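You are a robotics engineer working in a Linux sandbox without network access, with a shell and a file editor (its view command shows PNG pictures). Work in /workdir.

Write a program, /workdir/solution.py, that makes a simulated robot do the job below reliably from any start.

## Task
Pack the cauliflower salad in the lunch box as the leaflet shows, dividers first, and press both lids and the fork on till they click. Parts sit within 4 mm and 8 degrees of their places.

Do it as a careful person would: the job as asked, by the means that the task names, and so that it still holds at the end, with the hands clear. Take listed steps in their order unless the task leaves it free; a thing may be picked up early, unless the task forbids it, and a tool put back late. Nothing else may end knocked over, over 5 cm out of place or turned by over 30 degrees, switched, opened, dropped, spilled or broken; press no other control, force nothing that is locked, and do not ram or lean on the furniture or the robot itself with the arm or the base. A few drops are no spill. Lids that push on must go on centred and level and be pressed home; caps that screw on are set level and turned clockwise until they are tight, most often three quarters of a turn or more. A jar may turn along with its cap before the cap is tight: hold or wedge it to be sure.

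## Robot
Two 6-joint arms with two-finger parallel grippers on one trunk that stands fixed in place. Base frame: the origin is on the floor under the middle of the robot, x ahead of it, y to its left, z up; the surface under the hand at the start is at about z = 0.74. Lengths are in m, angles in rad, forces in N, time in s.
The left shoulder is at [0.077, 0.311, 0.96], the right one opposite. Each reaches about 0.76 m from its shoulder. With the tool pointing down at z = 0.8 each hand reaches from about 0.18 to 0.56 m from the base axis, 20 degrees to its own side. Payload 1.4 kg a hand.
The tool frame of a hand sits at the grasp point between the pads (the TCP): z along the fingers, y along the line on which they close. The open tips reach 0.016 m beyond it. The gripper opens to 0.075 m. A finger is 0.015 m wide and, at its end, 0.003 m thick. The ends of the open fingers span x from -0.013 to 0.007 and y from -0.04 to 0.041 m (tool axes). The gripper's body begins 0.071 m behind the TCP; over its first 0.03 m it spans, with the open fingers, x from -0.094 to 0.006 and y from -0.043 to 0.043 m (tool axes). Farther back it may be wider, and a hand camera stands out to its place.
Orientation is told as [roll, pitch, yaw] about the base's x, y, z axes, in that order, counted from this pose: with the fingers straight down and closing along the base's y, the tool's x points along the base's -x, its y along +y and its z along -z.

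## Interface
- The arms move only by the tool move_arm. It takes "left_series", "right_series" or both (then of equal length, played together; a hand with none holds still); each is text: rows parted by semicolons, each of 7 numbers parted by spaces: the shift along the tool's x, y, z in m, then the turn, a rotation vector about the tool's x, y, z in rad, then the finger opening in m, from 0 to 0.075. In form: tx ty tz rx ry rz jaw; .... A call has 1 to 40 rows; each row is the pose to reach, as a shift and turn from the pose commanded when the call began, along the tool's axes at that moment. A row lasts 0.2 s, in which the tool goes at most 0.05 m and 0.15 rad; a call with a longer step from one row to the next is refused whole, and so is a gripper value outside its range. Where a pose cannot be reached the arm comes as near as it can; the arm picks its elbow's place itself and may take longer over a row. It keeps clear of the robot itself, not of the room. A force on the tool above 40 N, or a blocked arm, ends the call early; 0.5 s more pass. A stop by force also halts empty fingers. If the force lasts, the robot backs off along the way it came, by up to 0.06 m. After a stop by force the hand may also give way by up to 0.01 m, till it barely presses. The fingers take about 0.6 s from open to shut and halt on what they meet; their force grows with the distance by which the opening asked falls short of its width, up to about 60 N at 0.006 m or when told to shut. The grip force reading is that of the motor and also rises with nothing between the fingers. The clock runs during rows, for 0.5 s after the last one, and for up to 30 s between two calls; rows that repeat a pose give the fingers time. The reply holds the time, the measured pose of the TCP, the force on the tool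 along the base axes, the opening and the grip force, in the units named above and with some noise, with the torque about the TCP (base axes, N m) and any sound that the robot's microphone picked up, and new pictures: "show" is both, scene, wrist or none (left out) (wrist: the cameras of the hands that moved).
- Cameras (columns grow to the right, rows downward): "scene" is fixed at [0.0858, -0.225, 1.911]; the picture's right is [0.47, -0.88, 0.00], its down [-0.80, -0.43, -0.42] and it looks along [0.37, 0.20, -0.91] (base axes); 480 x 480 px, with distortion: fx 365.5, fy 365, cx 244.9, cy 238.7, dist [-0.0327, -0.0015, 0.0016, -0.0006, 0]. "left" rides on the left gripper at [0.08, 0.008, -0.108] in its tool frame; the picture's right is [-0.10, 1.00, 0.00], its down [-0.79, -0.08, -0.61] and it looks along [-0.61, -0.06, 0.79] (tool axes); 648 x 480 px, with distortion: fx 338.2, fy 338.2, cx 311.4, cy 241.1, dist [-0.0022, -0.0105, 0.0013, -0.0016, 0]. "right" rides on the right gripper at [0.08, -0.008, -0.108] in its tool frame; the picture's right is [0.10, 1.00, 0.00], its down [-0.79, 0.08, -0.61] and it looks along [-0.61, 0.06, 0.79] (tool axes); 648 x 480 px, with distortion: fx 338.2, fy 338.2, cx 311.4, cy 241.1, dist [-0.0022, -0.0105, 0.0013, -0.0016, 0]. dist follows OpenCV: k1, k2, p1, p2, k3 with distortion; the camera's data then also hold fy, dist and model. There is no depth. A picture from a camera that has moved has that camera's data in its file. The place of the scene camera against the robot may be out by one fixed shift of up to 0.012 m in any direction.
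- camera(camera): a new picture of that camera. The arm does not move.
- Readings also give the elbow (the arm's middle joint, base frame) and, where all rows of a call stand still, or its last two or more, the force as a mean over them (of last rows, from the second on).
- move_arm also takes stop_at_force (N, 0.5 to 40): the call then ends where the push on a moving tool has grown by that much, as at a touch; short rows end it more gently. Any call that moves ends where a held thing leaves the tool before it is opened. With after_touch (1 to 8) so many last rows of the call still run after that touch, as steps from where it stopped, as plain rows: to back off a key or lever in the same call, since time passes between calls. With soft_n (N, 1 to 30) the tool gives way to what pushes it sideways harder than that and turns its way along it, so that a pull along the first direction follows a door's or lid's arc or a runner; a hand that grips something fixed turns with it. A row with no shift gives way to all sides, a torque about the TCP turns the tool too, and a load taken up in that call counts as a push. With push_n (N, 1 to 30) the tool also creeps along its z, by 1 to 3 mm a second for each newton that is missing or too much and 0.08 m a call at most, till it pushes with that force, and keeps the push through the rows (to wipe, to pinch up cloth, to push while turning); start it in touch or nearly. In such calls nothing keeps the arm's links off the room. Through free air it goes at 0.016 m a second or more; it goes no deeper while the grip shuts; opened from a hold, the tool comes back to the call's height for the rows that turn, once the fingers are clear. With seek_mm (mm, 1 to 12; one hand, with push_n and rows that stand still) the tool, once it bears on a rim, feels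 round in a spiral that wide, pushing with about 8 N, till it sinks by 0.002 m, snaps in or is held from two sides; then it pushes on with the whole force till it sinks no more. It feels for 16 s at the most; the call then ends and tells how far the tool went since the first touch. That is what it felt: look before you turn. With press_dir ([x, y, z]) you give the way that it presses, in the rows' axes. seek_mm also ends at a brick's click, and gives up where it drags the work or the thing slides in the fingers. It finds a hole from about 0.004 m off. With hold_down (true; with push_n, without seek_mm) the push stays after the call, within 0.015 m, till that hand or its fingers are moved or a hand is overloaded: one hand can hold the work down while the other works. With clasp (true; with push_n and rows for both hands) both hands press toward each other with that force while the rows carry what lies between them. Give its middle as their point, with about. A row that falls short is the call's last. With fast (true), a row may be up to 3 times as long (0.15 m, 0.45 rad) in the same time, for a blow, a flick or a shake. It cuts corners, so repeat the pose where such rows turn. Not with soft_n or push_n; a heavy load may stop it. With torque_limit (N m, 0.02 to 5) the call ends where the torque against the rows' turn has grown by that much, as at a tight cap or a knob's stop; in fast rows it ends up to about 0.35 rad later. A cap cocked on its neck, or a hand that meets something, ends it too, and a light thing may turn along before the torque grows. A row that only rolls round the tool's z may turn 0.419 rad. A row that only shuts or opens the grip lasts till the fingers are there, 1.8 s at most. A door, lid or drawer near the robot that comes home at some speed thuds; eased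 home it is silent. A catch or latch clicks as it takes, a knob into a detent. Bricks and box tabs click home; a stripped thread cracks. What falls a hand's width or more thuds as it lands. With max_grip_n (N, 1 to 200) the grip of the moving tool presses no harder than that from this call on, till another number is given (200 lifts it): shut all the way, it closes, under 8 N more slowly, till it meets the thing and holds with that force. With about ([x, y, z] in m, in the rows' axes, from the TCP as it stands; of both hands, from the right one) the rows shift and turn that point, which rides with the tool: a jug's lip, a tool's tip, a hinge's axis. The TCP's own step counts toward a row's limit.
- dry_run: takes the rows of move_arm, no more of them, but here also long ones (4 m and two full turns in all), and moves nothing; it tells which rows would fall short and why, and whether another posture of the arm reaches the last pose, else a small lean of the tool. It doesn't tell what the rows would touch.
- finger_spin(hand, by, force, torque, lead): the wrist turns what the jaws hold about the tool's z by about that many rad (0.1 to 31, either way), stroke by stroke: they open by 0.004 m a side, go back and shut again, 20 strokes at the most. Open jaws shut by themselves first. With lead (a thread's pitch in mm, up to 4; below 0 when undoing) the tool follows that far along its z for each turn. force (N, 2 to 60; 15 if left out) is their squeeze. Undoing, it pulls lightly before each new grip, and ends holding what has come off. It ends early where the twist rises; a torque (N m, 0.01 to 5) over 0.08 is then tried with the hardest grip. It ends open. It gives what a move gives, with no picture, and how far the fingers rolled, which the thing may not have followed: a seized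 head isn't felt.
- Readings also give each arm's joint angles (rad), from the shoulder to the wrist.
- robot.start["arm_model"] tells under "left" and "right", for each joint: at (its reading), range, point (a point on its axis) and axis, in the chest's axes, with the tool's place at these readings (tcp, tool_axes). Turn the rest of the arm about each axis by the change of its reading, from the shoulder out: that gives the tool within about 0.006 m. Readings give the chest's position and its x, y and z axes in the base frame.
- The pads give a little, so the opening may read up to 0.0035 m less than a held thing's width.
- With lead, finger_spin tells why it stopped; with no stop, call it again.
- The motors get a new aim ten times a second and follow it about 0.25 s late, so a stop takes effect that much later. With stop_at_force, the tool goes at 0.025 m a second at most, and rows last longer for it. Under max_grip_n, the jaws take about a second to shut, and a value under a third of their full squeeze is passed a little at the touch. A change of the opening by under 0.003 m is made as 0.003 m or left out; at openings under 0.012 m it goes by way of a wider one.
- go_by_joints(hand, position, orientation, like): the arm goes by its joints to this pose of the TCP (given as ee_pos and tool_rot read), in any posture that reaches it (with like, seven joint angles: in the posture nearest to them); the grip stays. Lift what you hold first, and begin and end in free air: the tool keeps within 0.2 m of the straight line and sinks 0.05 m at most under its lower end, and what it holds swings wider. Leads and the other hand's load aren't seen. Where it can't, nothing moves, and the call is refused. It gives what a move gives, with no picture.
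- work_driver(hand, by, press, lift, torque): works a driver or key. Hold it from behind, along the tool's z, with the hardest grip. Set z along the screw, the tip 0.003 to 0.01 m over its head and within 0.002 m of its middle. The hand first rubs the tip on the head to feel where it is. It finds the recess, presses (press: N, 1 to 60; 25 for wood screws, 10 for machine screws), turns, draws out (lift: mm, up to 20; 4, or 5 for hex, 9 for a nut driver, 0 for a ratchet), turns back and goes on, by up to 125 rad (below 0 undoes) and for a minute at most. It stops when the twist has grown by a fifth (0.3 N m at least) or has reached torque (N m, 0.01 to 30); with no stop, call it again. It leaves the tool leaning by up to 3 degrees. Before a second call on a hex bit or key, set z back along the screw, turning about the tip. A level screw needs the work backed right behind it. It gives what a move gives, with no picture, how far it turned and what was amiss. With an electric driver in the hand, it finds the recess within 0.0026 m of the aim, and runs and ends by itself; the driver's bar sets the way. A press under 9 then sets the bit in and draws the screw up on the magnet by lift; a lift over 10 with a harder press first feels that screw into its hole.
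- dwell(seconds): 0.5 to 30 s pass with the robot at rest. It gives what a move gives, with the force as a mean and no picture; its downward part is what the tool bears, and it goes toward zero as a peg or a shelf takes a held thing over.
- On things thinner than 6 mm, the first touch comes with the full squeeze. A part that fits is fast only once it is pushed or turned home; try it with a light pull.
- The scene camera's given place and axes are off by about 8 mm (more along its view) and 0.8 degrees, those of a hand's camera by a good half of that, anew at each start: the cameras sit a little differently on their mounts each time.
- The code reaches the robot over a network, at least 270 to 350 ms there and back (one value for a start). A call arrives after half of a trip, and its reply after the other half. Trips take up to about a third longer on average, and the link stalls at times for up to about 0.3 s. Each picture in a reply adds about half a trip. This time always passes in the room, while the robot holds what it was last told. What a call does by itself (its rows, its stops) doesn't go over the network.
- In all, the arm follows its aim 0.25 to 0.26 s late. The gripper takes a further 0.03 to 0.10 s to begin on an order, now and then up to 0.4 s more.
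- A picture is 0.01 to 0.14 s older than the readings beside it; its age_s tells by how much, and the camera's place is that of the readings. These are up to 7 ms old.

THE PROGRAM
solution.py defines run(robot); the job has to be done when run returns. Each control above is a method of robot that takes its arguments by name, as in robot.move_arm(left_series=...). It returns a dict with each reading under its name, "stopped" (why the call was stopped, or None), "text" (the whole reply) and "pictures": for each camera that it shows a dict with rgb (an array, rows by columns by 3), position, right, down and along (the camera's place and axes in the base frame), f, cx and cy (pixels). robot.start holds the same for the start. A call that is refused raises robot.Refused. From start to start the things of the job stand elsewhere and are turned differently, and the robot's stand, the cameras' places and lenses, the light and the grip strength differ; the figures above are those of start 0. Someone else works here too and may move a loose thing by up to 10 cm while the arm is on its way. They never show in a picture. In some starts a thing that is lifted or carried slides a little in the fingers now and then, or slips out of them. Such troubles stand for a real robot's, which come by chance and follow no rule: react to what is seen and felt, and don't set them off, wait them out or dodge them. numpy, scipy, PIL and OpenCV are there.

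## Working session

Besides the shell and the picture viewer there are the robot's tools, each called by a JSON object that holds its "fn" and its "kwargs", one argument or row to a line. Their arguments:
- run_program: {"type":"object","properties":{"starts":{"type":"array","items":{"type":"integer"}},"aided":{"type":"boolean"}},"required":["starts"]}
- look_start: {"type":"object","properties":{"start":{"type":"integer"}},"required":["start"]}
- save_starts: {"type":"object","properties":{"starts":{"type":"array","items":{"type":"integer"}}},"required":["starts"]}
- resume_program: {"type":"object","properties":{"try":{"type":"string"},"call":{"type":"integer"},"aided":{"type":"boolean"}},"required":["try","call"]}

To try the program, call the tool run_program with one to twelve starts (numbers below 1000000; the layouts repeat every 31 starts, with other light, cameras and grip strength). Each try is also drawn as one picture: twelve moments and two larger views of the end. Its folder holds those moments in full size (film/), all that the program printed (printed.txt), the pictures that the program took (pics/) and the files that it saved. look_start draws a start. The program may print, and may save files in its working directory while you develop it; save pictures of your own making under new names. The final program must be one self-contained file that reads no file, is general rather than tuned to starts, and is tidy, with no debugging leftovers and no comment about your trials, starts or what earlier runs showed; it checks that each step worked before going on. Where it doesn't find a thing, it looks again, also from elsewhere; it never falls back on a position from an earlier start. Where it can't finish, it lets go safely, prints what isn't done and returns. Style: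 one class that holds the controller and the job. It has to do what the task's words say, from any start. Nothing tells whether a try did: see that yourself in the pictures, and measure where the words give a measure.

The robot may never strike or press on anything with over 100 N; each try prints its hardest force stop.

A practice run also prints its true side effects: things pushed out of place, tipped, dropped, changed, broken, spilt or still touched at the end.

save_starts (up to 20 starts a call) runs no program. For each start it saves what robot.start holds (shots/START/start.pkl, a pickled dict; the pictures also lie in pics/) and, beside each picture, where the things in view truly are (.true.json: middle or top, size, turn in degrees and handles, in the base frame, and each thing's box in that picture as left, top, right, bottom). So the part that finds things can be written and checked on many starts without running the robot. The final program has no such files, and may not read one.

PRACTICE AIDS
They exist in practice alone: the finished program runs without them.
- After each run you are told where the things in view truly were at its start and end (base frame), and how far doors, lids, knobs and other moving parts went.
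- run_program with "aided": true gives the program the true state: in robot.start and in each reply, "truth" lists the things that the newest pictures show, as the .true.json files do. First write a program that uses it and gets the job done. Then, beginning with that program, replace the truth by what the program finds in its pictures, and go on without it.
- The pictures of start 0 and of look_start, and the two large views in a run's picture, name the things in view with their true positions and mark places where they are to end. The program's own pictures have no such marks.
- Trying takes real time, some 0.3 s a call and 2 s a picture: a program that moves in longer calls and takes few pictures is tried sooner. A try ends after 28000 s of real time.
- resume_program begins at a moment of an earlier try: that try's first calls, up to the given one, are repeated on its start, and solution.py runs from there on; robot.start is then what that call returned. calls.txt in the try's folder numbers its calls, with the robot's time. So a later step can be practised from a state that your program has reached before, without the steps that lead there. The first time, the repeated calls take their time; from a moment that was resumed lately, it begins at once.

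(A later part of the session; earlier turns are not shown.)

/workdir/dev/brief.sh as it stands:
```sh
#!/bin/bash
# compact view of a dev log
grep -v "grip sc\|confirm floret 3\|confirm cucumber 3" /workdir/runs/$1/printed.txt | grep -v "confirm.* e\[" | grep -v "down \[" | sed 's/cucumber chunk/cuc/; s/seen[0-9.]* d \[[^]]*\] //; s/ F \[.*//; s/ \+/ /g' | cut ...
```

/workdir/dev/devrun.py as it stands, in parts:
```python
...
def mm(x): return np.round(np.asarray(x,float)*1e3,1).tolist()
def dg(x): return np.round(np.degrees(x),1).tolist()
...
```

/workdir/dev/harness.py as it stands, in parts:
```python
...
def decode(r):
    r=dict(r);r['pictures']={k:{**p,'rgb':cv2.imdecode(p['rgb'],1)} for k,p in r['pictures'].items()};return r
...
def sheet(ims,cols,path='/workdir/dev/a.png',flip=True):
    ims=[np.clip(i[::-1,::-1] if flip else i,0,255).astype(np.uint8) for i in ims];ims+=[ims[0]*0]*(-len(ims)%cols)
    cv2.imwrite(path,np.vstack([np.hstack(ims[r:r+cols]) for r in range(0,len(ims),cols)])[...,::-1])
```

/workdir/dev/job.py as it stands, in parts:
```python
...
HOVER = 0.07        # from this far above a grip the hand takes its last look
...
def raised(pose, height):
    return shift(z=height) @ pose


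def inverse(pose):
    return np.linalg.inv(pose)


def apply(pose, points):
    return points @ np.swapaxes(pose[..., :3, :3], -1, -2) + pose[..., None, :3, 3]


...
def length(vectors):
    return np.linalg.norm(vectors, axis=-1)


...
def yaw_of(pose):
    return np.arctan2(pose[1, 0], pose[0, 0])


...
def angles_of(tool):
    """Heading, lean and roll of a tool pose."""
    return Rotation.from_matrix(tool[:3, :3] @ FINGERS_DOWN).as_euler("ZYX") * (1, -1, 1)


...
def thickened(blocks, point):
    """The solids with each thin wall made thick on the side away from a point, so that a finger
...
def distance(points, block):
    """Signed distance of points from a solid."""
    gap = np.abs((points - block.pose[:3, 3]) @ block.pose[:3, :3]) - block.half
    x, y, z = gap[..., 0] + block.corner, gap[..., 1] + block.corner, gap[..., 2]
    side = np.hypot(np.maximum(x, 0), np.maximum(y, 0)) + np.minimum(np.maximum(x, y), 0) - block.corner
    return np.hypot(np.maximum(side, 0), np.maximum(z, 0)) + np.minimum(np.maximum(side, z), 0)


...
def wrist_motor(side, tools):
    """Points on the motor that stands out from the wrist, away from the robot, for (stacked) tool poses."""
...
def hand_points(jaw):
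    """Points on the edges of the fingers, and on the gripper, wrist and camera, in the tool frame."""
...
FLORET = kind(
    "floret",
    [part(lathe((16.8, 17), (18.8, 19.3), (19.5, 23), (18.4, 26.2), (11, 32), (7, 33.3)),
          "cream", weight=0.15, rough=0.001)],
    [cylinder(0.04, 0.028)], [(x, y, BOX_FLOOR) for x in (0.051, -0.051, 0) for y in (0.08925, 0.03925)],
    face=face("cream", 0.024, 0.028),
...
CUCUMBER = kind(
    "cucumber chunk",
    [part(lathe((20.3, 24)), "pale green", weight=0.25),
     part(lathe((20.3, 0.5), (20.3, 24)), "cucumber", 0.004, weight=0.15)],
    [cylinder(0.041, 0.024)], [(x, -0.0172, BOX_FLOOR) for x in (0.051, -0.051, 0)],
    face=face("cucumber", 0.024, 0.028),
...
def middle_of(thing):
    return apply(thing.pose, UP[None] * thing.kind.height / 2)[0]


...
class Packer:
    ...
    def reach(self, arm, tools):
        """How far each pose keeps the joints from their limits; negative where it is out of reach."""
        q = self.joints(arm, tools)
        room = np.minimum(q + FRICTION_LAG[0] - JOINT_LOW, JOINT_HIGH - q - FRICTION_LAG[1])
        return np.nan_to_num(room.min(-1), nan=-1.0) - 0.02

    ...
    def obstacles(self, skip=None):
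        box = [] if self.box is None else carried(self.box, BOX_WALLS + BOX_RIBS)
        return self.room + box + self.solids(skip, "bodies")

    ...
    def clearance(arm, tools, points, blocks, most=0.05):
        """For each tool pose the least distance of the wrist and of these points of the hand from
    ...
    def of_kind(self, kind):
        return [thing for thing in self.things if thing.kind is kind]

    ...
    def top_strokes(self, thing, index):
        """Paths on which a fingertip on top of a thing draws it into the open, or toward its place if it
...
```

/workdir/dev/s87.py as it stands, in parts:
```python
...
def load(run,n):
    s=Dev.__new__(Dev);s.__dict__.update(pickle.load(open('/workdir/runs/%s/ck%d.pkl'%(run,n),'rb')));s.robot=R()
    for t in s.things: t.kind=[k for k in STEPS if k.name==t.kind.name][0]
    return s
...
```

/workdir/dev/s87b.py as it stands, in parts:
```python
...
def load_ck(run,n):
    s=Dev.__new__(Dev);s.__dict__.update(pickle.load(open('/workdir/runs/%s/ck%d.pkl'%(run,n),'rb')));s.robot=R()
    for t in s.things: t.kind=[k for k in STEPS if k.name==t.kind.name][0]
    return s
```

```bash
cd /workdir/dev; ./brief.sh 046_start109 | awk '/DONE lunch box lid/{f=1} f' | head -90
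```

```text
1195 DONE lunch box lid
1195 PICK fork [ 0.449 -0.075] left cost4.8 [0.43 0.06]
1198 confirm fork 1 sc0.79 
1226 PICK fork [0.433 0.063] left cost2.1 direct
1229 PICK FAILED w 38.1
1229 STUDY fork [0.433 0.063]
1236 studied [0.88, 0.54, 0.71, 0.78, 0.59, 0.63, 0.58, 0.52, 0.46, 0.52, 0.46, 0.46] 
1236 PICK fork [0.434 0.068] left cost3.0 direct
1238 PICK FAILED w 38.1
1238 STUDY fork [0.434 0.068]
1245 studied [0.82, 0.51, 0.67, 0.73, 0.6, 0.61, 0.56, 0.49, 0.47, 0.47, 0.46, 0.45] 
1245 PICK fork [0.434 0.068] left cost3.8 [0.43 0.12]
 ! 1261 move_arm ['stopped in row 14 (left hand): the held thing left the tool; the commanded pose is now the 
1263 PICK FAILED w 0.0
1263 STUDY fork [0.443 0.081]
1269 admit [('fork', 0.67), ('fork', 0.34), ('fork', 0.34), ('fork', 0.25)] [('fork', '')]
1269 studied [0.03, 0.0, 0.03] 
1269 STUDY fork [0.411 0.092]
1275 studied [0.7, 0.57, 0.75, 0.6, 0.61, 0.66, 0.63, 0.72, 0.52, 0.51, 0.53, 0.54, 0.56] 
1275 PICK fork [0.412 0.092] left cost24.9 [0.43 0.12]
1299 STUDY fork [0.428 0.12 ]
1306 admit [('fork', 0.75), ('fork', 0.41), ('fork', 0.28), ('fork', 0.63), ('fork', 0.28), ('fork', 0.44)] [(
1306 studied [0.17, 0.16, 0.29, 0.27, 0.32, 0.34, 0.3, 0.43, 0.44, 0.44, 0.44, 0.43] e[-23.6, -2.0, -0.1] t0/1
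1306 STUDY fork [0.451 0.121]
1312 studied [0.71, 0.56, 0.79, 0.63, 0.59, 0.65, 0.6, 0.76, 0.5, 0.45, 0.47, 0.54, 0.54] e[0.3, -0.7, 0.8] t1
1312 PICK fork [0.452 0.121] left cost24.8 [0.43 0.12]
1336 STUDY fork [0.428 0.12 ]
1342 admit [('fork', 0.73), ('fork', 0.37), ('fork', 0.29), ('fork', 0.25), ('fork', 0.31), ('fork', 0.33)] [(
1342 studied [0.11, 0.03, 0.28, 0.19, 0.32, 0.33, 0.31, 0.0, 0.1, 0.0, 0.06, 0.0] e[-22.6, 1.0, -0.1] t0/180
1342 STUDY fork [0.451 0.118]
1348 studied [0.7, 0.55, 0.78, 0.65, 0.62, 0.66, 0.64, 0.75, 0.49, 0.48, 0.5, 0.54, 0.56] e[0.7, -0.6, 0.8] t1
1348 PICK fork [0.451 0.118] left cost24.9 [0.43 0.12]
1359 PICK FAILED w 26.4
1359 STUDY fork [0.451 0.117]
1365 studied [0.7, 0.58, 0.77, 0.74, 0.56, 0.65, 0.62, 0.75, 0.45, 0.51, 0.49, 0.55, 0.5] e[0.3, -0.9, 1.2] t1
1365 PICK fork [0.451 0.118] left cost24.8 [0.43 0.12]
1387 STUDY fork [0.428 0.12 ]
1394 admit [('fork', 0.74), ('fork', 0.4), ('fork', 0.3), ('fork', 0.33), ('fork', 0.32), ('fork', 0.19)] [('f
1394 studied [0.06, 0.14, 0.17, 0.14, 0.19, 0.16, 0.19, 0.13, 0.12, 0.14, 0.0, 0.0] e[-20.6, -2.0, -0.1] t0/18
1394 STUDY fork [0.449 0.122]
1400 studied [0.71, 0.55, 0.76, 0.64, 0.58, 0.64, 0.61, 0.73, 0.49, 0.45, 0.47, 0.53, 0.54] e[0.7, 0.1, 0.7] t
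1400 PICK fork [0.449 0.122] left cost24.9 [0.43 0.12]
Stopped: a fork is not in its place
Not done: fork
1423 END 2897 160
```

```bash
cd /workdir/dev; awk '$1>=655 && $1<=700' ../runs/046_start140/printed.txt | cut -c1-200; sed -n '680,692p' ../runs/046_start140/calls.txt | cut -c1-250; cat pics.py; cat s87b.py | head -30; ls ../runs/046_start140/pics | sed -n '1,400p' | awk -F_ '$1>=670 && $1<=700' | grep png
```

```text
659   studied [0.45, 0.87, 0.39, 0.88, 0.14, 0.04, 0.05, 0.06, 0.26, 0.06, 0.0, 0.05] e[0.9, 2.0, 3.0] t13/13
659 PICK cucumber chunk [0.451 0.039] right cost5.2 direct
662   confirm cucumber 1 sc0.95 seen1.00 d [-0.9, 1.0, 0.7] e[0.9, 2.3, 0.6] t0/0
672   down [0.5, 0.7, -1.9] [0.2, 0.2, 0.1] att [90.0, 22.0, -0.0] F [-7.0, -6.0, 1.0]
676   grip sc0.84 seen0.69 w 40.0 d [0.5, -0.0, 0.5] [-0.0, -0.4, 0.0] e[1.0, 0.5, 0.4] t10/11
684   down [1.0, 0.2, 0.9] [0.3, 0.5, -0.4] att [36.0, 22.0, -12.0] F [-4.0, -2.0, 1.0]
688   let go est[-1.9, -2.2, 22.9] t10 F [-4.0, -2.0, 1.0]
690 *** BIAS 1 (0, -0.0045)
691   box sh0.07 seen0.72 d [-2.0, 1.5, 0.0] 0.7 z -0.4 e [17.1, 11.5]
691 INSPECT 1
693   box sh0.15 seen0.65 d [-1.7, -5.9, 1.3] -0.7 z 0.9 e [29.5, 5.1]
695   box sh0.09 seen0.68 d [0.2, -4.4, -0.8] 0.6 z -1.2 e [31.4, 6.6]
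697   box sh0.18 seen0.61 d [1.1, -5.5, -1.3] -0.9 z -1.7 e [32.3, 5.4]
699   box sh0.15 seen0.77 d [-0.1, -6.4, -0.0] -0.4 z -0.4 e [31.1, 4.6]
699   confirm cucumber 0 sc0.00 seen0.00 d [0.0, 0.0, 0.0] est[-0.0, -4.5, 0.0] t0 TRUE[27.7, 2.9, -0.0] t0
699 STUDY cucumber chunk [ 0.499 -0.058]
680 1607.5 s move_arm
681 1609.3 s move_arm
682 1611.0 s move_arm
683 1611.5 s camera
684 1613.8 s move_arm
685 1615.6 s move_arm
686 1617.1 s move_arm
687 1618.8 s move_arm
688 1620.6 s move_arm
689 1622.3 s move_arm
690 1626.0 s move_arm
691 1626.4 s camera
692 1631.2 s move_arm
import sys,glob,cv2,numpy as np
run=sys.argv[1];ims=[]
for n in sys.argv[2:]:
    f=glob.glob('/workdir/runs/%s/pics/%03d_*.png'%(run,int(n)))[0];im=cv2.resize(cv2.imread(f)[::-1,::-1],None,fx=.6,fy=.6,interpolation=cv2.INTER_AREA)
    cv2.putText(im,f.split('/')[-1][:-4],(4,16),0,.5,(0,255,255),1);ims.append(im)
ims+=[ims[0]*0]*(-len(ims)%4)
cv2.imwrite('/workdir/dev/a.png',np.vstack([np.hstack(ims[r:r+4]) for r in range(0,len(ims),4)]))
from devrun import *
class R: 
    n=0;truth=None
def load_ck(run,n):
    s=Dev.__new__(Dev);s.__dict__.update(pickle.load(open('/workdir/runs/%s/ck%d.pkl'%(run,n),'rb')));s.robot=R()
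    for t in s.things: t.kind=[k for k in STEPS if k.name==t.kind.name][0]
    return s
670_left.png
686_left.png
695_left.png
698_left.png
700_left.png
```

```bash
cd /workdir/dev; cat src/a_base.py
```

```text
"""Packs the cauliflower salad into the lunch box as the leaflet shows.

The arms are soft and their readings are off, so the program first calibrates each arm and hand
camera on the lunch box. It then finds every part in the hand cameras' pictures, plans grips that
are clear of the surroundings, and checks each step by picture, by feel or by its click.

Lengths are in m and angles in rad. A pose is a 4 x 4 matrix; the origin of a thing is the middle
of its underside. The box's x axis points to its far wall, its y axis away from the cup rings.
"""
from types import SimpleNamespace as Record

import cv2
import numpy as np
from scipy.optimize import least_squares
from scipy.spatial.transform import Rotation

TABLE = 0.74
UP = np.array([0.0, 0.0, 1.0])
OPEN = 0.075
RELAY = 1.5         # the planner's cost of setting a thing down on its way
HOVER = 0.07        # from this far above a grip the hand takes its last look


# ---------------------------------------------------------------------------------- geometry

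def frame(rot=np.eye(3), pos=(0.0, 0.0, 0.0)):
    """Poses from rotations and positions, which may both be stacked."""
    shape = np.broadcast_shapes(np.shape(rot)[:-2], np.shape(pos)[:-1])
    pose = np.zeros(shape + (4, 4))
    pose[..., :3, :3], pose[..., :3, 3], pose[..., 3, 3] = rot, pos, 1.0
    return pose


def about(axis, angle):
    """Rotations about the x (0), y (1) or z (2) axis."""
    i, j = (axis + 1) % 3, (axis + 2) % 3
    rot = np.zeros(np.shape(angle) + (3, 3))
    rot[..., axis, axis] = 1.0
    rot[..., i, i] = rot[..., j, j] = np.cos(angle)
    rot[..., j, i], rot[..., i, j] = np.sin(angle), -np.sin(angle)
    return rot


def level(x, y, z, yaw=0.0):
    return frame(about(2, yaw), (x, y, z))


def shift(x=0.0, y=0.0, z=0.0):
    return frame(pos=(x, y, z))


def raised(pose, height):
    return shift(z=height) @ pose


def inverse(pose):
    return np.linalg.inv(pose)


def apply(pose, points):
    return points @ np.swapaxes(pose[..., :3, :3], -1, -2) + pose[..., None, :3, 3]


def moved(pose, step):
    """The pose shifted by step[:3] and turned about its own origin by the vector step[3:]."""
    return frame(Rotation.from_rotvec(step[3:]).as_matrix() @ pose[:3, :3], pose[:3, 3] + step[:3])


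def offset(pose, origin):
    """The step that takes origin to pose: the inverse of moved."""
    turn = Rotation.from_matrix(pose[..., :3, :3] @ np.swapaxes(origin[..., :3, :3], -1, -2))
    return np.concatenate([pose[..., :3, 3] - origin[..., :3, 3], turn.as_rotvec()], -1)


def length(vectors):
    return np.linalg.norm(vectors, axis=-1)


def unit(vectors):
    return vectors / (length(vectors)[..., None] + 1e-12)


def yaw_of(pose):
    return np.arctan2(pose[1, 0], pose[0, 0])


def tilt_of(pose):
    return np.arccos(np.clip(pose[2, 2], -1, 1))


def grid(*axes):
    """All combinations of the values, one to a row."""
    return np.stack(np.meshgrid(*axes, indexing="ij"), -1).reshape(-1, len(axes)).astype(float)


FINGERS_DOWN = np.diag([-1.0, 1.0, -1.0])


def attitude(heading, lean, roll=0.0):
    """Rotation of the tool; with a lean the fingers point forward along the heading."""
    return about(2, heading) @ about(1, -lean) @ about(0, roll) @ FINGERS_DOWN


def angles_of(tool):
    """Heading, lean and roll of a tool pose."""
    return Rotation.from_matrix(tool[:3, :3] @ FINGERS_DOWN).as_euler("ZYX") * (1, -1, 1)


def eased(steps):
    """The shares of a way of so many full steps, from a gentle start to a gentle end."""
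    count = int(1.25 * steps) + 1
    speed = np.minimum(np.minimum(np.arange(count), np.arange(count)[::-1]) + 0.7, 1 + count / 6)
    return np.cumsum(speed)[:, None] / speed.sum()


def line(start, end, step=0.02, turn=0.08):
    """Tool poses from start (left out) to end. A change of heading alone keeps a load level."""
    a, b = angles_of(start), angles_of(end)
    way = end[:3, 3] - start[:3, 3]
    share = eased(max(length(way) / step, length(b - a) / turn))
    return frame(attitude(*(a + share * (b - a)).T), start[:3, 3] + share * way)


def solid(pose, size, corner=0.0):
    """An obstacle on this pose: a block, or an upright cylinder if the corners have a radius."""
    half = np.array(size) / 2
    return Record(pose=pose @ shift(z=half[2]), half=half, corner=corner)


def carried(pose, blocks):
    """Solids that are given in the frame of a pose, in the base frame."""
    return [Record(pose=pose @ block.pose, half=block.half, corner=block.corner) for block in blocks]


def thickened(blocks, point):
    """The solids with each thin wall made thick on the side away from a point, so that a finger
    there cannot seem to reach through it."""
    grown = []
    for block in blocks:
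        more = 0.007 * (block.half < 0.002) * (1, 1, 0)
        away = np.sign((block.pose[:3, 3] - point) @ block.pose[:3, :3])
        grown.append(Record(pose=block.pose @ frame(pos=more * away), half=block.half + more, corner=block.corner))
    return grown


def distance(points, block):
    """Signed distance of points from a solid."""
    gap = np.abs((points - block.pose[:3, 3]) @ block.pose[:3, :3]) - block.half
    x, y, z = gap[..., 0] + block.corner, gap[..., 1] + block.corner, gap[..., 2]
    side = np.hypot(np.maximum(x, 0), np.maximum(y, 0)) + np.minimum(np.maximum(x, y), 0) - block.corner
    return np.hypot(np.maximum(side, 0), np.maximum(z, 0)) + np.minimum(np.maximum(side, z), 0)


def nearest(points, blocks, most):
    """The distance of points from the nearest of the solids, as far as it is less than most."""
    least = np.full(points.shape[:-1], float(most))
    low, high = points.reshape(-1, 3).min(0, initial=9), points.reshape(-1, 3).max(0, initial=-9)
    for block in blocks:
        middle, extent = block.pose[:3, 3], np.abs(block.pose[:3, :3]) @ block.half + most
        if (middle + extent > low).all() and (middle - extent < high).all():
            near = np.abs(points[..., 2] - middle[2]) < extent[2]
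            near &= np.abs(points[..., 1] - middle[1]) < extent[1]
            near &= np.abs(points[..., 0] - middle[0]) < extent[0]
            least[near] = np.minimum(least[near], distance(points[near], block))
    return least


def blocked(eye, points, block):
    """Whether the solid lies on the line of sight to each point, and not merely right at the point."""
    start = (eye - block.pose[:3, 3]) @ block.pose[:3, :3]
    way = (points - eye) @ block.pose[:3, :3] + 1e-12
    a, b = (-block.half - start) / way, (block.half - 0.001 * UP - start) / way
    enter, leave = np.minimum(a, b).max(-1), np.maximum(a, b).min(-1)
    if block.corner:
        pace = length(way[:, :2])
        closest = -(way[:, :2] @ start[:2]) / pace ** 2
        miss = length(start[:2] + closest[:, None] * way[:, :2])
        chord = np.sqrt(np.maximum(block.corner ** 2 - miss ** 2, 0)) / pace
        enter, leave = np.maximum(enter, closest - chord), np.minimum(leave, closest + chord)
    return (enter < leave) & (enter > 0) & (enter < 1 - 0.004 / length(way))


# ---------------------------------------------------------------------------------- the arm

SHOULDER = {"left": np.array([0.06, 0.3, 0.96]), "right": np.array([0.06, -0.3, 0.96])}
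UPPER_ARM, FOREARM, WRIST = 0.264, np.array([0.245, 0.0, 0.06]), 0.074
TCP_IN_WRIST = np.array([0.1663, 0.0, -0.044])
TOOL_IN_WRIST = np.array([[0.0, 0.0, 1.0], [0.0, 1.0, 0.0], [-1.0, 0.0, 0.0]])
LINKS = ((2, (0, 0, 0)), (1, (0.02, 0, 0)), (1, (0, 0, UPPER_ARM)), (1, FOREARM), (2, (WRIST, 0, 0)), (0, (0, 0, 0)))
JOINT_LOW = np.array([-2.58, -1.535, -1.03, -1.535, -1.535, -2.059])
JOINT_HIGH = np.array([2.58, 2.059, 1.48, 1.535, 1.535, 2.059])
MIDDLE = np.array([0.0, 0.24, 0.2, 1.13, 0.0, 0.0])
BACKLASH = np.radians([0.155, 0.07, 0.0, 0.08, 0.13, 0.08])
# How far a joint's command must lead it before it moves down (first row) or up.
FRICTION_LAG = np.array([[-9, -35, -19, -21, -18, -15], [9, 25, 13, 21, 18, 15]]) / 1000
JOINT_STIFFNESS = np.array([80.0, 80.0, 80.0, 10.0, 10.0, 10.0])


def chain(side, q):
    """Tool pose, points on the joints' axes and those axes, for (stacked) joint angles."""
    rot, pos, points, axes = np.eye(3), SHOULDER[side] + 0 * q[..., :3], [], []
    for joint, (axis, link) in enumerate(LINKS):
        pos = pos + rot @ np.array(link)
        rot = rot @ about(axis, q[..., joint])
        points.append(pos)
        axes.append(rot[..., axis])
    return frame(rot @ TOOL_IN_WRIST, pos + rot @ TCP_IN_WRIST), np.stack(points, -2), np.stack(axes, -2)


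def forward(side, q):
    return chain(side, q)[0]


def jacobian(side, q, point=None):
    """Motion of a point that rides with the tool (the TCP if none is given) per joint."""
    tool, points, axes = chain(side, q)
    return np.vstack([np.cross(axes, (tool[:3, 3] if point is None else point) - points).T, axes.T])


def backward(side, tool):
    """Joint angles for (stacked) tool poses; NaN where the arm is too short."""
    rot = tool[..., :3, :3] @ TOOL_IN_WRIST.T
    wrist = tool[..., :3, 3] - rot @ TCP_IN_WRIST - SHOULDER[side]
    swing = np.arctan2(wrist[..., 1], wrist[..., 0])
    rot = about(2, -swing) @ rot
    pitch = np.arctan2(-rot[..., 2, 0], rot[..., 0, 0])
    x = length(wrist[..., :2]) - 0.02 - WRIST * np.cos(pitch)
    z = wrist[..., 2] + WRIST * np.sin(pitch)
    fore = length(FOREARM)
    cosine = (x * x + z * z - UPPER_ARM ** 2 - fore ** 2) / (2 * UPPER_ARM * fore)
    bend = np.arccos(np.where(np.abs(cosine) < 1, cosine, np.nan))
    lift = np.arctan2(x, z) - np.arctan2(fore * np.sin(bend), UPPER_ARM + fore * np.cos(bend))
    elbow = bend - np.arctan2(FOREARM[0], FOREARM[2])
    return np.stack([swing, lift, elbow, pitch - lift - elbow, np.arcsin(np.clip(rot[..., 1, 0], -1, 1)),
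                     np.arctan2(-rot[..., 1, 2], rot[..., 1, 1])], -1)


def read_joints(side, reply):
    """Joint angles from a reply, sharpened by the more finely told pose of the tool."""
    a, sign = reply[side + "_joint angles"], 1 if side == "right" else -1
    q = np.array([sign * a[0], a[1], a[3] - np.pi / 2, a[4], sign * (np.pi / 2 - a[5]), sign * a[6]])
    roll, pitch, yaw = reply[side + "_tool_rot"]
    told = frame(attitude(yaw, -pitch, roll), reply[side + "_ee_pos"])
    weight = np.repeat([10.0, 1.7], 3)
    rows = np.vstack([jacobian(side, q) * weight[:, None], np.eye(6)])
    return q + np.linalg.lstsq(rows, np.r_[offset(told, forward(side, q)) * weight, np.zeros(6)], rcond=None)[0]


def joint_errors(errors, q):
    """True less read joint angles: zero offsets, and sag under the weight of the links."""
    fore = np.cos(q[..., 1] + q[..., 2] - 0.24)
    hand = np.cos(q[..., 1] + q[..., 2] + q[..., 3])
    load = np.zeros(np.shape(q))
    load[..., 3] = 1.35 * hand
    load[..., 2] = load[..., 3] + 5.1 * fore
    load[..., 1] = load[..., 2] + 8.2 * np.sin(q[..., 1])
    return errors[:6] + np.r_[0, errors[17:20], 0, 0] * load


def stand_error(side, errors):
    """The shift and tilt of the arm's foot, given that the TCP is read about right in a middle posture."""
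    foot = shift(*SHOULDER[side])
    drift = forward(side, MIDDLE + joint_errors(errors, MIDDLE))[:3, 3] - forward(side, MIDDLE)[:3, 3]
    return moved(foot, np.r_[errors[6:9] - drift, errors[9:11], 0]) @ inverse(foot)


def true_tool(side, errors, q):
    return stand_error(side, errors) @ forward(side, q + joint_errors(errors, q))


def true_mount(mount, errors):
    return moved(mount, errors[11:17])


# Errors of an arm: 6 joint zeros, shift (3) and tilt (2) of its foot, camera mount (6), sag (3).
USUAL_ERRORS = np.r_[np.zeros(17), 0.0008, 0.0, 0.009]
ERROR_SPREAD = np.r_[0.015, 0.015, 0.015, 0.04, 0.04, 0.06, [0.003] * 3, [0.01] * 2,
                     [0.006] * 3, [0.008] * 3, 0.001, 0.001, 0.004]
FINGERTIP = np.array([0.0065, 0.0015, 0.015])       # the corner that the camera sees, from the pad


def wrist_motor(side, tools):
    """Points on the motor that stands out from the wrist, away from the robot, for (stacked) tool poses."""
    wrist = apply(tools, -TCP_IN_WRIST[None] @ TOOL_IN_WRIST)
    across = unit(np.cross(UP, wrist - SHOULDER[side]))
    axis = unit(np.cross(tools[..., None, :3, 2], across))
    along, around = grid([0.055, 0.091], np.arange(8) * np.pi / 4).T[..., None]
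    return wrist + along * axis + 0.031 * (np.cos(around) * across + np.sin(around) * np.cross(axis, across))


def finger(jaw, z):
    """The four corners of a finger's cross-section at each z of the tool frame, in mm."""
    back = np.interp(-z, [-16, 7, 27, 37, 49], [-5, -26, -43, -58, -90])
    thick = np.interp(-z, [-16, 10, 19, 31, 50], [3, 7.5, 11, 16, 25])
    return np.stack([np.c_[x, 500 * jaw + y, z] for x in (0 * z + 7, back) for y in (0 * z, thick)], 1)


def hand_points(jaw):
    """Points on the edges of the fingers, and on the gripper, wrist and camera, in the tool frame."""
    edges = finger(jaw, np.r_[np.arange(16, -50, -3.5), -56]).reshape(-1, 3)
    around = np.linspace(0, 2 * np.pi, 10, endpoint=False)
    rest = [grid([-94, 6], np.linspace(-1, 1, 9) * max(43, 500 * jaw + 15), [-56, -86]),
            grid(np.linspace(-80, -8, 6), [-43, 43], [-56, -86]),
            (80, 0, -108) + grid([-22, 0, 22], [-26, 0, 26], [-1, 25]) @ about(1, -0.66) * (1, 1, -1)]
    rest += [np.c_[-44 + r * np.cos(around), r * np.sin(around), 0 * around + h]
             for r, h in ((30, -125), (42, -170), (48, -240))]
    return np.vstack([edges, edges * (1, -1, 1)] + rest) / 1000
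```

```bash
cd /workdir/dev; ls ../runs/046_start140/pics | grep png | awk -F_ '$1+0>=660 && $1+0<=800' | tr '\n' ' '; grep camera ../runs/046_start140/calls.txt | awk '$1>=660 && $1<=710' | tr '\n' ';'; ls ../runs/046_start140; ls ../runs/046_start140/film; sed -n 1,60p harness.py
```

```text
667_right.png 670_left.png 686_left.png 695_left.png 698_left.png 700_left.png 702_left.png 713_left.png 715_left.png 717_left.png 720_right.png 735_right.png 742_right.png 750_right.png 752_right.png 754_right.png 756_right.png 758_right.png 760_right.png 762_right.png 764_right.png 767_right.png 782_right.png 790_right.png 794_right.png 797_left.png 662 1565.9 s camera;676 1597.8 s camera;683 1611.5 s camera;691 1626.4 s camera;693 1631.6 s camera;695 1635.6 s camera;697 1640.0 s camera;699 1644.6 s camera;701 1649.0 s camera;703 1653.0 s camera;705 1657.7 s camera;707 1665.1 s camera;calls.txt
ck106.pkl
ck134.pkl
ck141.pkl
ck179.pkl
ck207.pkl
ck241.pkl
ck277.pkl
ck316.pkl
ck324.pkl
ck356.pkl
ck384.pkl
ck406.pkl
ck439.pkl
ck463.pkl
ck502.pkl
ck544.pkl
ck550.pkl
ck573.pkl
ck610.pkl
ck642.pkl
ck659.pkl
ck705.pkl
ck734.pkl
ck74.pkl
ck768.pkl
ck814.pkl
ck845.pkl
ck851.pkl
ck857.pkl
ck863.pkl
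ck869.pkl
ck875.pkl
ck881.pkl
ck887.pkl
ck893.pkl
ck899.pkl
ck905.pkl
ck911.pkl
ck917.pkl
film
film.png
log.pkl
pics
printed.txt
solution.py
views.pkl
00_0s.png
01_66s.png
02_138s.png
03_206s.png
04_339s.png
05_516s.png
06_794s.png
07_1033s.png
08_1277s.png
09_1495s.png
10_1837s.png
11_2173s.png
"""Development only: records every call, and keeps checkpoints for resume_program."""
import pickle,sys,os,time,traceback,cv2,numpy as np
np.set_printoptions(precision=4,suppress=True,linewidth=170)
class Rec:
    def __init__(s,robot):
        s.r=robot;s.Refused=robot.Refused;s.start=robot.start;s.n=0;s.f=open('log.pkl','wb');s.truth=robot.start.get('truth');s.put('start',{},robot.start);s.last=robot.start
    def put(s,name,kw,r):
        r=dict(r);r['pictures']={k:{**p,'rgb':cv2.imencode('.png',p['rgb'],[cv2.IMWRITE_PNG_COMPRESSION,1])[1]} for k,p in (r.get('pictures') or {}).items()}
        pickle.dump((name,kw,r),s.f);s.f.flush()
    def __getattr__(s,name):
        def call(**kw):
            r=getattr(s.r,name)(**kw);s.n+=1;s.put(name,kw,r);s.last=r
            if r.get('truth'): s.truth=r['truth']
            notes=[l for l in r['text'].split('\n') if l and not l.startswith(('left_','right_','chest','time','stops so','left joints allow','right joints allow'))]
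            if notes and name!='camera': print('   !',s.n,name,notes)
            return r
        return call
def load(path):
    out=[]
    with open(path+'/log.pkl','rb') as f:
        while True:
            try: out.append(pickle.load(f))
            except EOFError: return out
def decode(r):
    r=dict(r);r['pictures']={k:{**p,'rgb':cv2.imdecode(p['rgb'],1)} for k,p in r['pictures'].items()};return r
class Replay:
    def __init__(s,path,at=0): s.L=load(path);s.start=decode(s.L[0][2]);s.n=at;s.Refused=KeyError;s.truth=None
    def __getattr__(s,name):
        def call(**kw):
            s.n+=1;assert s.L[s.n][0]==name,(s.n,name,s.L[s.n][0]);r=decode(s.L[s.n][2]);s.truth=r.get('truth') or s.truth;s.last=r;return r
        return call
def sheet(ims,cols,path='/workdir/dev/a.png',flip=True):
    ims=[np.clip(i[::-1,::-1] if flip else i,0,255).astype(np.uint8) for i in ims];ims+=[ims[0]*0]*(-len(ims)%cols)
    cv2.imwrite(path,np.vstack([np.hstack(ims[r:r+cols]) for r in range(0,len(ims),cols)])[...,::-1])
```

```bash
cd /workdir/dev; cat > s126.py <<'EOF'
from devrun import *
import sys
L=load('/workdir/runs/046_start140')
for n in range(676,694):
    name,kw,r=L[n]
    print(n,name,'pos',np.round(r['right_ee_pos'],4),'rot',np.round(np.degrees(r['right_tool_rot']),1),'F',r['right_ft_force'],'w',r['right_gripper_width'],{k:v for k,v in kw.items() if 'series' not in k}, kw.get('right_series','').split(';')[-1].split()[-1:] , len(kw.get('right_series','').split(';')))
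    for t in r.get('truth') or []:
        if t['name']=='lunch box': print('     box',np.round(t['centre'],4),t.get('yaw',t.get('turn')))
ims=[decode(L[n][2])['pictures']['right']['rgb'] for n in (676,683,691,693)]
sheet(ims,2)
EOF
OMP_NUM_THREADS=1 python s126.py
```

```text
Traceback (most recent call last):
  File "/workdir/dev/s126.py", line 6, in <module>
    print(n,name,'pos',np.round(r['right_ee_pos'],4),'rot',np.round(np.degrees(r['right_tool_rot']),1),'F',r['right_ft_force'],'w',r['right_gripper_width'],{k:v for k,v in kw.items() if 'series' not in k}, kw.get('right_series','').split(';')[-1].split()[-1:] , len(kw.get('right_series','').split(';')))
                                ~^^^^^^^^^^^^^^^^
KeyError: 'right_ee_pos'
```

View /workdir/dev/a.png

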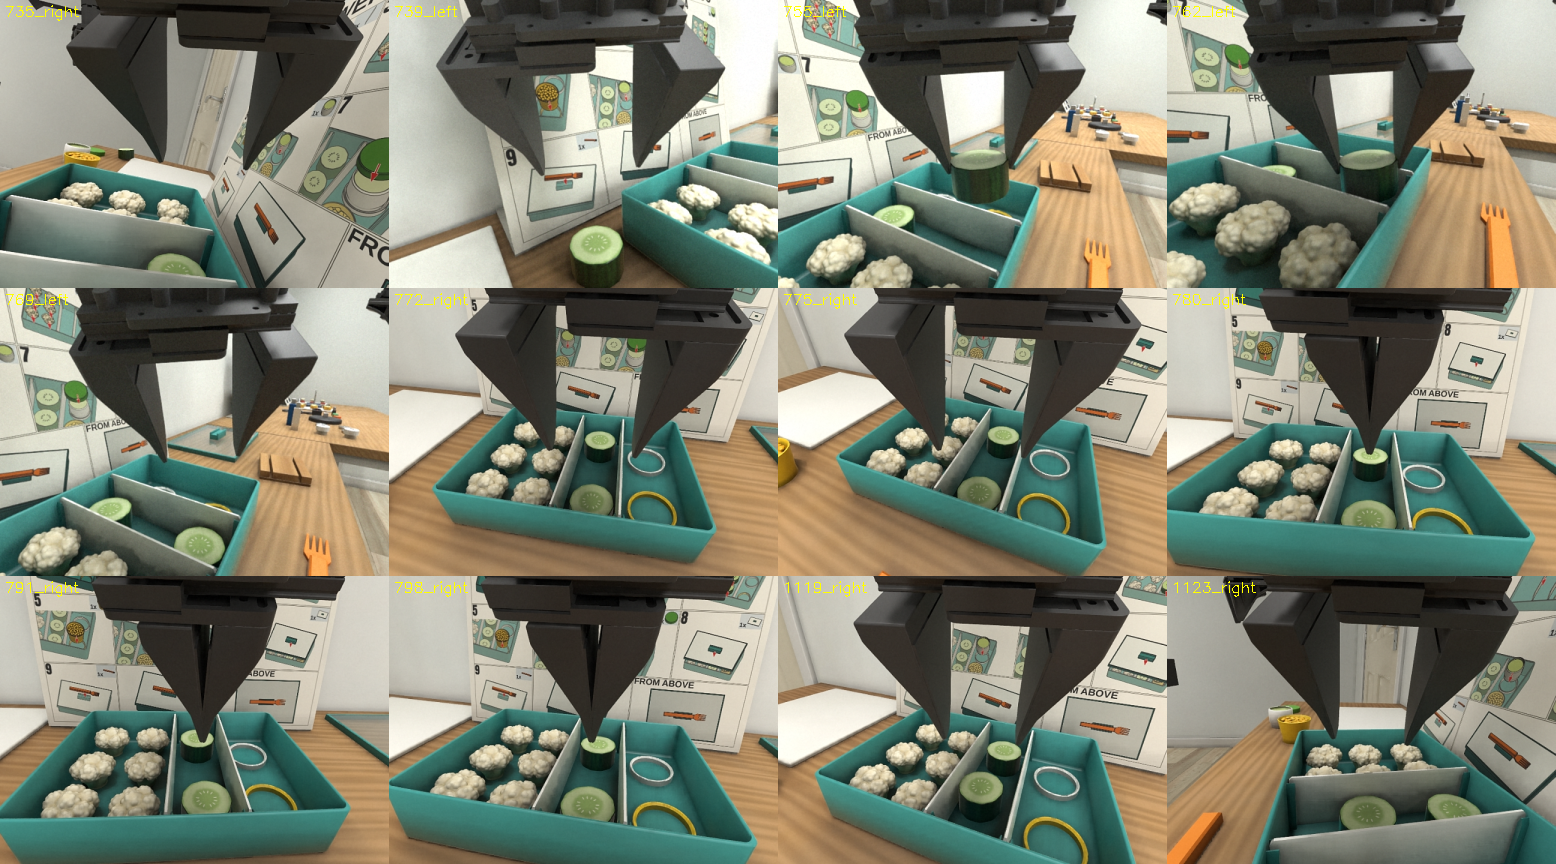

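```bash
cd /workdir/dev; cat > s126.py <<'EOF'
from devrun import *
import sys
L=load('/workdir/runs/046_start140')
for n in range(676,694):
    name,kw,r=L[n]
    if 'right_ee_pos' in r: print(n,name,'pos',np.round(r['right_ee_pos'],4),'rot',np.round(np.degrees(r['right_tool_rot']),1),'F',r['right_ft_force'],'w',r['right_gripper_width'],{k:v for k,v in kw.items() if 'series' not in k}, kw.get('right_series','').split(';')[-1].split()[-1:] , len(kw.get('right_series','').split(';')))
    for t in r.get('truth') or []:
        if t['name']=='lunch box': print('     box',np.round(t['centre'],4),{k:v for k,v in t.items() if k in('yaw','turn','tilt','turn_deg')})
ims=[decode(L[n][2])['pictures']['right']['rgb'] for n in (676,683,691,693)]
sheet(ims,2)
EOF
OMP_NUM_THREADS=1 python s126.py
```

```text
     box [ 0.581 -0.03   0.765] {'yaw': -88.0, 'tilt': 0}
677 move_arm pos [ 0.5284 -0.0537  0.8449] rot [-12.  -17.7  37.5] F [-5.6, -3.3, -0.1] w 0.04 {} ['0.000000'] 5
     box [ 0.581 -0.03   0.765] {'yaw': -88.0, 'tilt': 0}
678 move_arm pos [ 0.5296 -0.0525  0.8298] rot [-11.9 -18.7  37. ] F [-0.4, 0.6, 2.5] w 0.04 {} ['0.000000'] 10
     box [ 0.581 -0.03   0.765] {'yaw': -88.0, 'tilt': 0}
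679 move_arm pos [ 0.5278 -0.053   0.8009] rot [-11.8 -18.2  36.9] F [-2.8, 0.1, 2.4] w 0.04 {} ['0.000000'] 8
     box [ 0.581 -0.03   0.765] {'yaw': -88.0, 'tilt': 0}
680 move_arm pos [ 0.5304 -0.0542  0.8021] rot [-12.5 -18.3  37.5] F [-7.7, -5.6, -0.6] w 0.04 {} ['0.000000'] 4
     box [ 0.581 -0.03   0.765] {'yaw': -88.0, 'tilt': 0}
681 move_arm pos [ 0.5302 -0.0551  0.8072] rot [-12.6 -18.4  37.7] F [0.0, -0.2, -4.3] w 0.04 {} ['0.000000'] 4
     box [ 0.581 -0.03   0.765] {'yaw': -88.0, 'tilt': 0}
682 move_arm pos [ 0.5302 -0.0549  0.8075] rot [-12.5 -18.4  37.4] F [-0.1, -1.3, -3.8] w 0.04 {} ['0.000000'] 4
     box [ 0.581 -0.03   0.765] {'yaw': -88.0, 'tilt': 0}
     box [ 0.581 -0.03   0.765] {'yaw': -88.0, 'tilt': 0}
684 move_arm pos [ 0.5308 -0.0534  0.7938] rot [-12.4 -18.3  36.9] F [-2.8, -0.9, 2.0] w 0.04 {} ['0.000000'] 6
     box [ 0.581 -0.03   0.765] {'yaw': -88.0, 'tilt': 0}
685 move_arm pos [ 0.5306 -0.0537  0.7937] rot [-12.4 -18.2  36.9] F [-3.8, -1.7, -0.2] w 0.04 {} ['0.000000'] 4
     box [ 0.581 -0.03   0.765] {'yaw': -88.0, 'tilt': 0}
686 move_arm pos [ 0.529  -0.0549  0.7932] rot [-12.3 -17.7  36.6] F [-5.2, -3.4, -0.7] w 0.0397 {} ['0.000000'] 3
     box [ 0.581 -0.03   0.765] {'yaw': -88.0, 'tilt': 0}
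687 move_arm pos [ 0.5282 -0.0539  0.7928] rot [-12.  -17.6  37.3] F [-1.6, 0.2, 0.9] w 0.0397 {} ['0.000000'] 4
     box [ 0.581 -0.03   0.765] {'yaw': -88.0, 'tilt': 0}
688 move_arm pos [ 0.5295 -0.0537  0.7927] rot [-12.  -17.9  37.3] F [-3.3, -1.9, 1.6] w 0.0397 {} ['0.000000'] 4
     box [ 0.581 -0.03   0.765] {'yaw': -88.0, 'tilt': 0}
689 move_arm pos [ 0.5304 -0.053   0.7934] rot [-12.  -18.1  37.5] F [-6.1, -4.0, 0.8] w 0.0471 {} ['0.050899'] 3
     box [ 0.582 -0.029  0.765] {'yaw': -88.0, 'tilt': 0}
690 move_arm pos [ 0.5219 -0.0585  0.8501] rot [-11.3 -15.3  37.5] F [-1.0, 0.8, -6.3] w 0.0487 {} ['0.050899'] 14
     box [ 0.563 -0.039  0.802] {'yaw': -87.0, 'tilt': 17}
     box [ 0.563 -0.039  0.802] {'yaw': -87.0, 'tilt': 17}
692 move_arm pos [ 0.5166 -0.0513  0.8434] rot [ -3.1 -16.6 -16.4] F [0.6, 0.4, -1.6] w 0.0508 {} ['0.050899'] 18
     box [ 0.551 -0.04   0.765] {'yaw': -93.0, 'tilt': 0}
     box [ 0.551 -0.04   0.765] {'yaw': -93.0, 'tilt': 0}
```

View /workdir/dev/a.png

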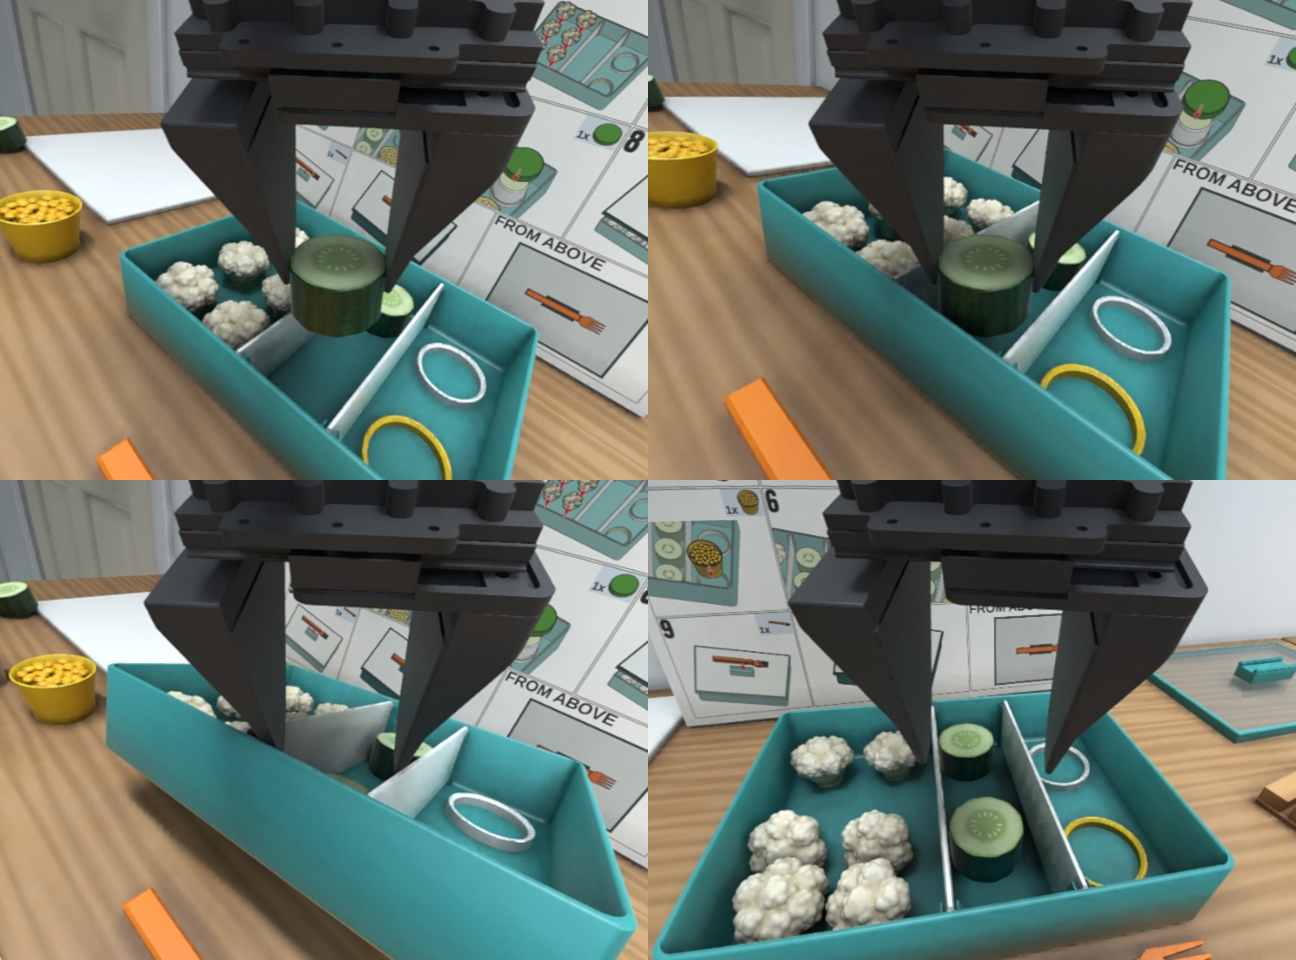

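```bash
cd /workdir/dev; cat > s127.py <<'EOF'
from devrun import *
import sys,glob
short=[]
for d in sorted(glob.glob('/workdir/runs/03[6-9]_*')+glob.glob('/workdir/runs/046_*')):
    try: L=load(d)
    except Exception as e: continue
    last={'left':.075,'right':.075};box=None
    for n,(name,kw,r) in enumerate(L):
        if name!='move_arm': continue
        side='left' if 'left_series' in kw else 'right'
        rows=kw[side+'_series'].split(';');jaw=float(rows[-1].split()[-1])
        if jaw>0.001 and last[side]==0 and len(rows)==3:
            w0=next(L[k][2][side+'_gripper_width'] for k in range(n-1,0,-1) if side+'_gripper_width' in L[k][2])
            w=r[side+'_gripper_width'];w2=L[n+1][2].get(side+'_gripper_width',0)
            b=lambda k:[np.array(t['centre']) for t in L[k][2].get('truth') or [] if t['name']=='lunch box']
            mv=(b(n+1)[0]-b(n-1)[0])*1e3 if b(n+1) and b(n-1) else None
            short.append((jaw-w)*1e3)
            if abs(jaw-w)>.0005: print(d[-12:],n,'held %.1f asked %.1f got %.1f then %.1f'%(w0*1e3,jaw*1e3,w*1e3,w2*1e3),'gf',r[side+'_grip_force'],mv, 'z',r[side+'_ee_pos'][2])
        last[side]=jaw
print(len(short),np.percentile(short,[0,5,25,50,75,90,95,99]))
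EOF
OMP_NUM_THREADS=1 python s127.py
```

```text
/037_start64 27 held 51.6 asked 75.0 got 74.4 then 74.4 gf 0.1 [0. 0. 0.] z 0.7609
/038_start62 180 held 35.7 asked 43.1 got 43.7 then 43.7 gf 0.0 [0. 0. 0.] z 0.778
/038_start62 345 held 38.2 asked 59.7 got 59.1 then 59.1 gf 0.1 [0. 0. 0.] z 0.7725
/038_start63 162 held 36.8 asked 44.3 got 43.8 then 43.8 gf 0.1 [0. 0. 0.] z 0.7818
/038_start65 449 held 38.0 asked 43.3 got 42.8 then 42.8 gf 0.2 [0. 0. 0.] z 0.7773
/038_start65 600 held 39.4 asked 65.0 got 64.4 then 64.4 gf 0.0 [0. 0. 0.] z 0.7695
/038_start65 1395 held 0.0 asked 63.0 got 62.5 then 62.5 gf 0.0 [0. 0. 0.] z 0.8767
/038_start66 133 held 2.3 asked 27.7 got 28.3 then 28.3 gf 0.1 [0. 0. 0.] z 0.7832
/038_start66 392 held 0.0 asked 65.0 got 65.5 then 65.5 gf 0.0 [0. 0. 0.] z 0.7732
/038_start66 426 held 40.5 asked 51.9 got 51.3 then 51.3 gf 0.0 [0. 0. 0.] z 0.7822
/038_start68 264 held 37.2 asked 43.8 got 43.3 then 43.3 gf 0.1 [-1.  0.  0.] z 0.7731
/038_start68 290 held 36.1 asked 43.5 got 44.1 then 44.1 gf 0.1 [0. 0. 0.] z 0.7798
/038_start68 605 held 44.1 asked 55.7 got 56.2 then 56.2 gf 0.0 [0. 0. 0.] z 0.7861
/039_start13 497 held 43.9 asked 54.4 got 53.8 then 53.8 gf 0.1 [0. 0. 0.] z 0.7883
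/039_start16 793 held 44.2 asked 69.9 got 70.4 then 70.4 gf 0.1 [0. 0. 0.] z 0.7827
/039_start16 827 held 44.2 asked 49.9 got 50.4 then 50.4 gf 0.0 [ 1. -2.  0.] z 0.7757
046_start109 728 held 0.0 asked 49.0 got 48.3 then 48.3 gf 0.1 [0. 0. 0.] z 0.8382
046_start126 450 held 40.5 asked 51.9 got 52.5 then 52.5 gf 0.0 [0. 0. 0.] z 0.7719
046_start126 489 held 40.5 asked 53.1 got 52.5 then 52.5 gf 0.0 [0. 0. 0.] z 0.7797
046_start126 633 held 52.2 asked 57.5 got 57.0 then 57.0 gf 0.0 [0. 0. 0.] z 0.7828
046_start126 754 held 0.0 asked 75.0 got 74.4 then 74.4 gf 0.0 [0. 0. 0.] z 0.8344
046_start129 305 held 38.5 asked 44.0 got 44.5 then 44.5 gf 0.0 [-1.  0.  0.] z 0.7761
046_start131 239 held 30.4 asked 48.0 got 47.5 then 47.5 gf 0.1 [2. 0. 0.] z 0.7699
046_start131 816 held 13.4 asked 40.8 got 40.3 then 40.3 gf 0.0 [0. 0. 0.] z 0.8281
046_start138 267 held 38.2 asked 43.8 got 44.3 then 44.3 gf 0.0 [ 1. -2.  0.] z 0.7787
046_start138 688 held 44.3 asked 49.7 got 49.2 then 49.2 gf 0.0 [0. 0. 0.] z 0.7843
046_start140 104 held 2.2 asked 27.5 got 27.0 then 27.0 gf 0.1 [0. 0. 0.] z 0.7802
046_start140 233 held 37.5 asked 43.1 got 43.7 then 43.7 gf 0.1 [0. 0. 0.] z 0.7708
046_start140 635 held 40.0 asked 61.4 got 60.8 then 60.8 gf 0.1 [0. 0. 0.] z 0.768
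046_start140 689 held 39.7 asked 50.9 got 47.1 then 48.7 gf 0.1 [-18.  -9.  37.] z 0.7934
432 [-0.633  -0.4573 -0.113   0.1     0.2643  0.4059  0.4778  0.6035]
```

```bash
cd /workdir/dev; cat > s128.py <<'EOF'
from s87b import *
s=load_ck('046_start140',845)
t=min([t for t in s.of_kind(CUCUMBER)],key=lambda t:length(middle_of(t)[:2]-(.609,-.054)))
print(s.box[:3,3],np.degrees(yaw_of(s.box)),s.board[:3,3],t.tries,len(s.shunned))
for o in s.of_kind(FLORET): print(mm((inverse(s.box)@o.pose)[:3,3]),o.place,o.sure)
paths,extra=s.top_strokes(t,0)
print(mm(paths[1,0,:3,3]-paths[0,0,:3,3]))
blocks=thickened(s.obstacles(t),middle_of(t))
for arm in s.arms:
    for k in range(2):
        tools=paths[k]
        room=np.minimum(s.reach(arm,tools),s.reach(arm,raised(tools,HOVER)))
        free=s.clearance(arm,tools,hand_points(0),blocks,.007)
        ok=room>0
        i=np.argmax(np.where(ok,free,-1))
        print(arm.side,k,ok.sum(),mm(free[i]),dg(angles_of(tools[i])))
        W=np.concatenate([apply(tools[i],hand_points(0)),wrist_motor(arm.side,tools[i])])
        for b in blocks:
            d=distance(W,b)
            if d.min()<.008: print('    ',mm(d.min()),mm(b.half*2),mm(apply(inverse(tools[i]),W[d.argmin()][None])[0]))
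EOF
OMP_NUM_THREADS=1 python s128.py
```

```text
[ 0.5538 -0.0382  0.7407] -2.9027608242497114 [0.6502 0.3094 0.74  ] 1 4
[49.9, 87.8, 3.8] 0 True
[49.9, 39.2, 3.8] 1 True
[-50.8, 39.3, 4.0] 3 True
[-1.1, 88.7, 4.0] 4 True
[-51.5, 87.7, 4.1] 2 True
[-1.9, 39.4, 4.2] 5 True
0 NO PLAN cucumber chunk [ 0.589 -0.053  0.745] 0.0
[-9.9, -7.5, 0.0]
left 0 26 -8.4 [-40.0, 44.7, 0.0]
     -1.7 [17.0, 236.0, 50.0] [112.7, 0.0, -114.3]
     6.5 [162.0, 17.0, 50.0] [112.7, 26.0, -114.3]
     -4.7 [155.0, 17.0, 44.0] [7.0, 13.9, -26.0]
     6.9 [40.0, 40.0, 28.0] [96.8, -26.0, -93.7]
     -4.4 [40.0, 40.0, 28.0] [96.8, 26.0, -93.7]
left 1 28 -4.6 [-5.0, 52.1, 0.0]
     2.2 [17.0, 236.0, 50.0] [96.8, 26.0, -93.7]
     3.6 [155.0, 17.0, 44.0] [7.0, -21.9, -43.5]
     7.0 [155.0, 17.0, 44.0] [7.0, 23.6, -47.0]
     -0.6 [100.0, 14.0, 12.0] [96.8, 0.0, -93.7]
right 0 56 -1.8 [30.0, 37.2, 0.0]
     2.2 [17.0, 236.0, 50.0] [96.8, 26.0, -93.7]
     3.0 [162.0, 17.0, 50.0] [112.7, -26.0, -114.3]
     3.3 [155.0, 17.0, 44.0] [7.0, -15.4, -29.5]
right 1 66 2.8 [20.0, 29.8, 0.0]
     2.8 [155.0, 17.0, 44.0] [7.0, -13.9, -26.0]
```

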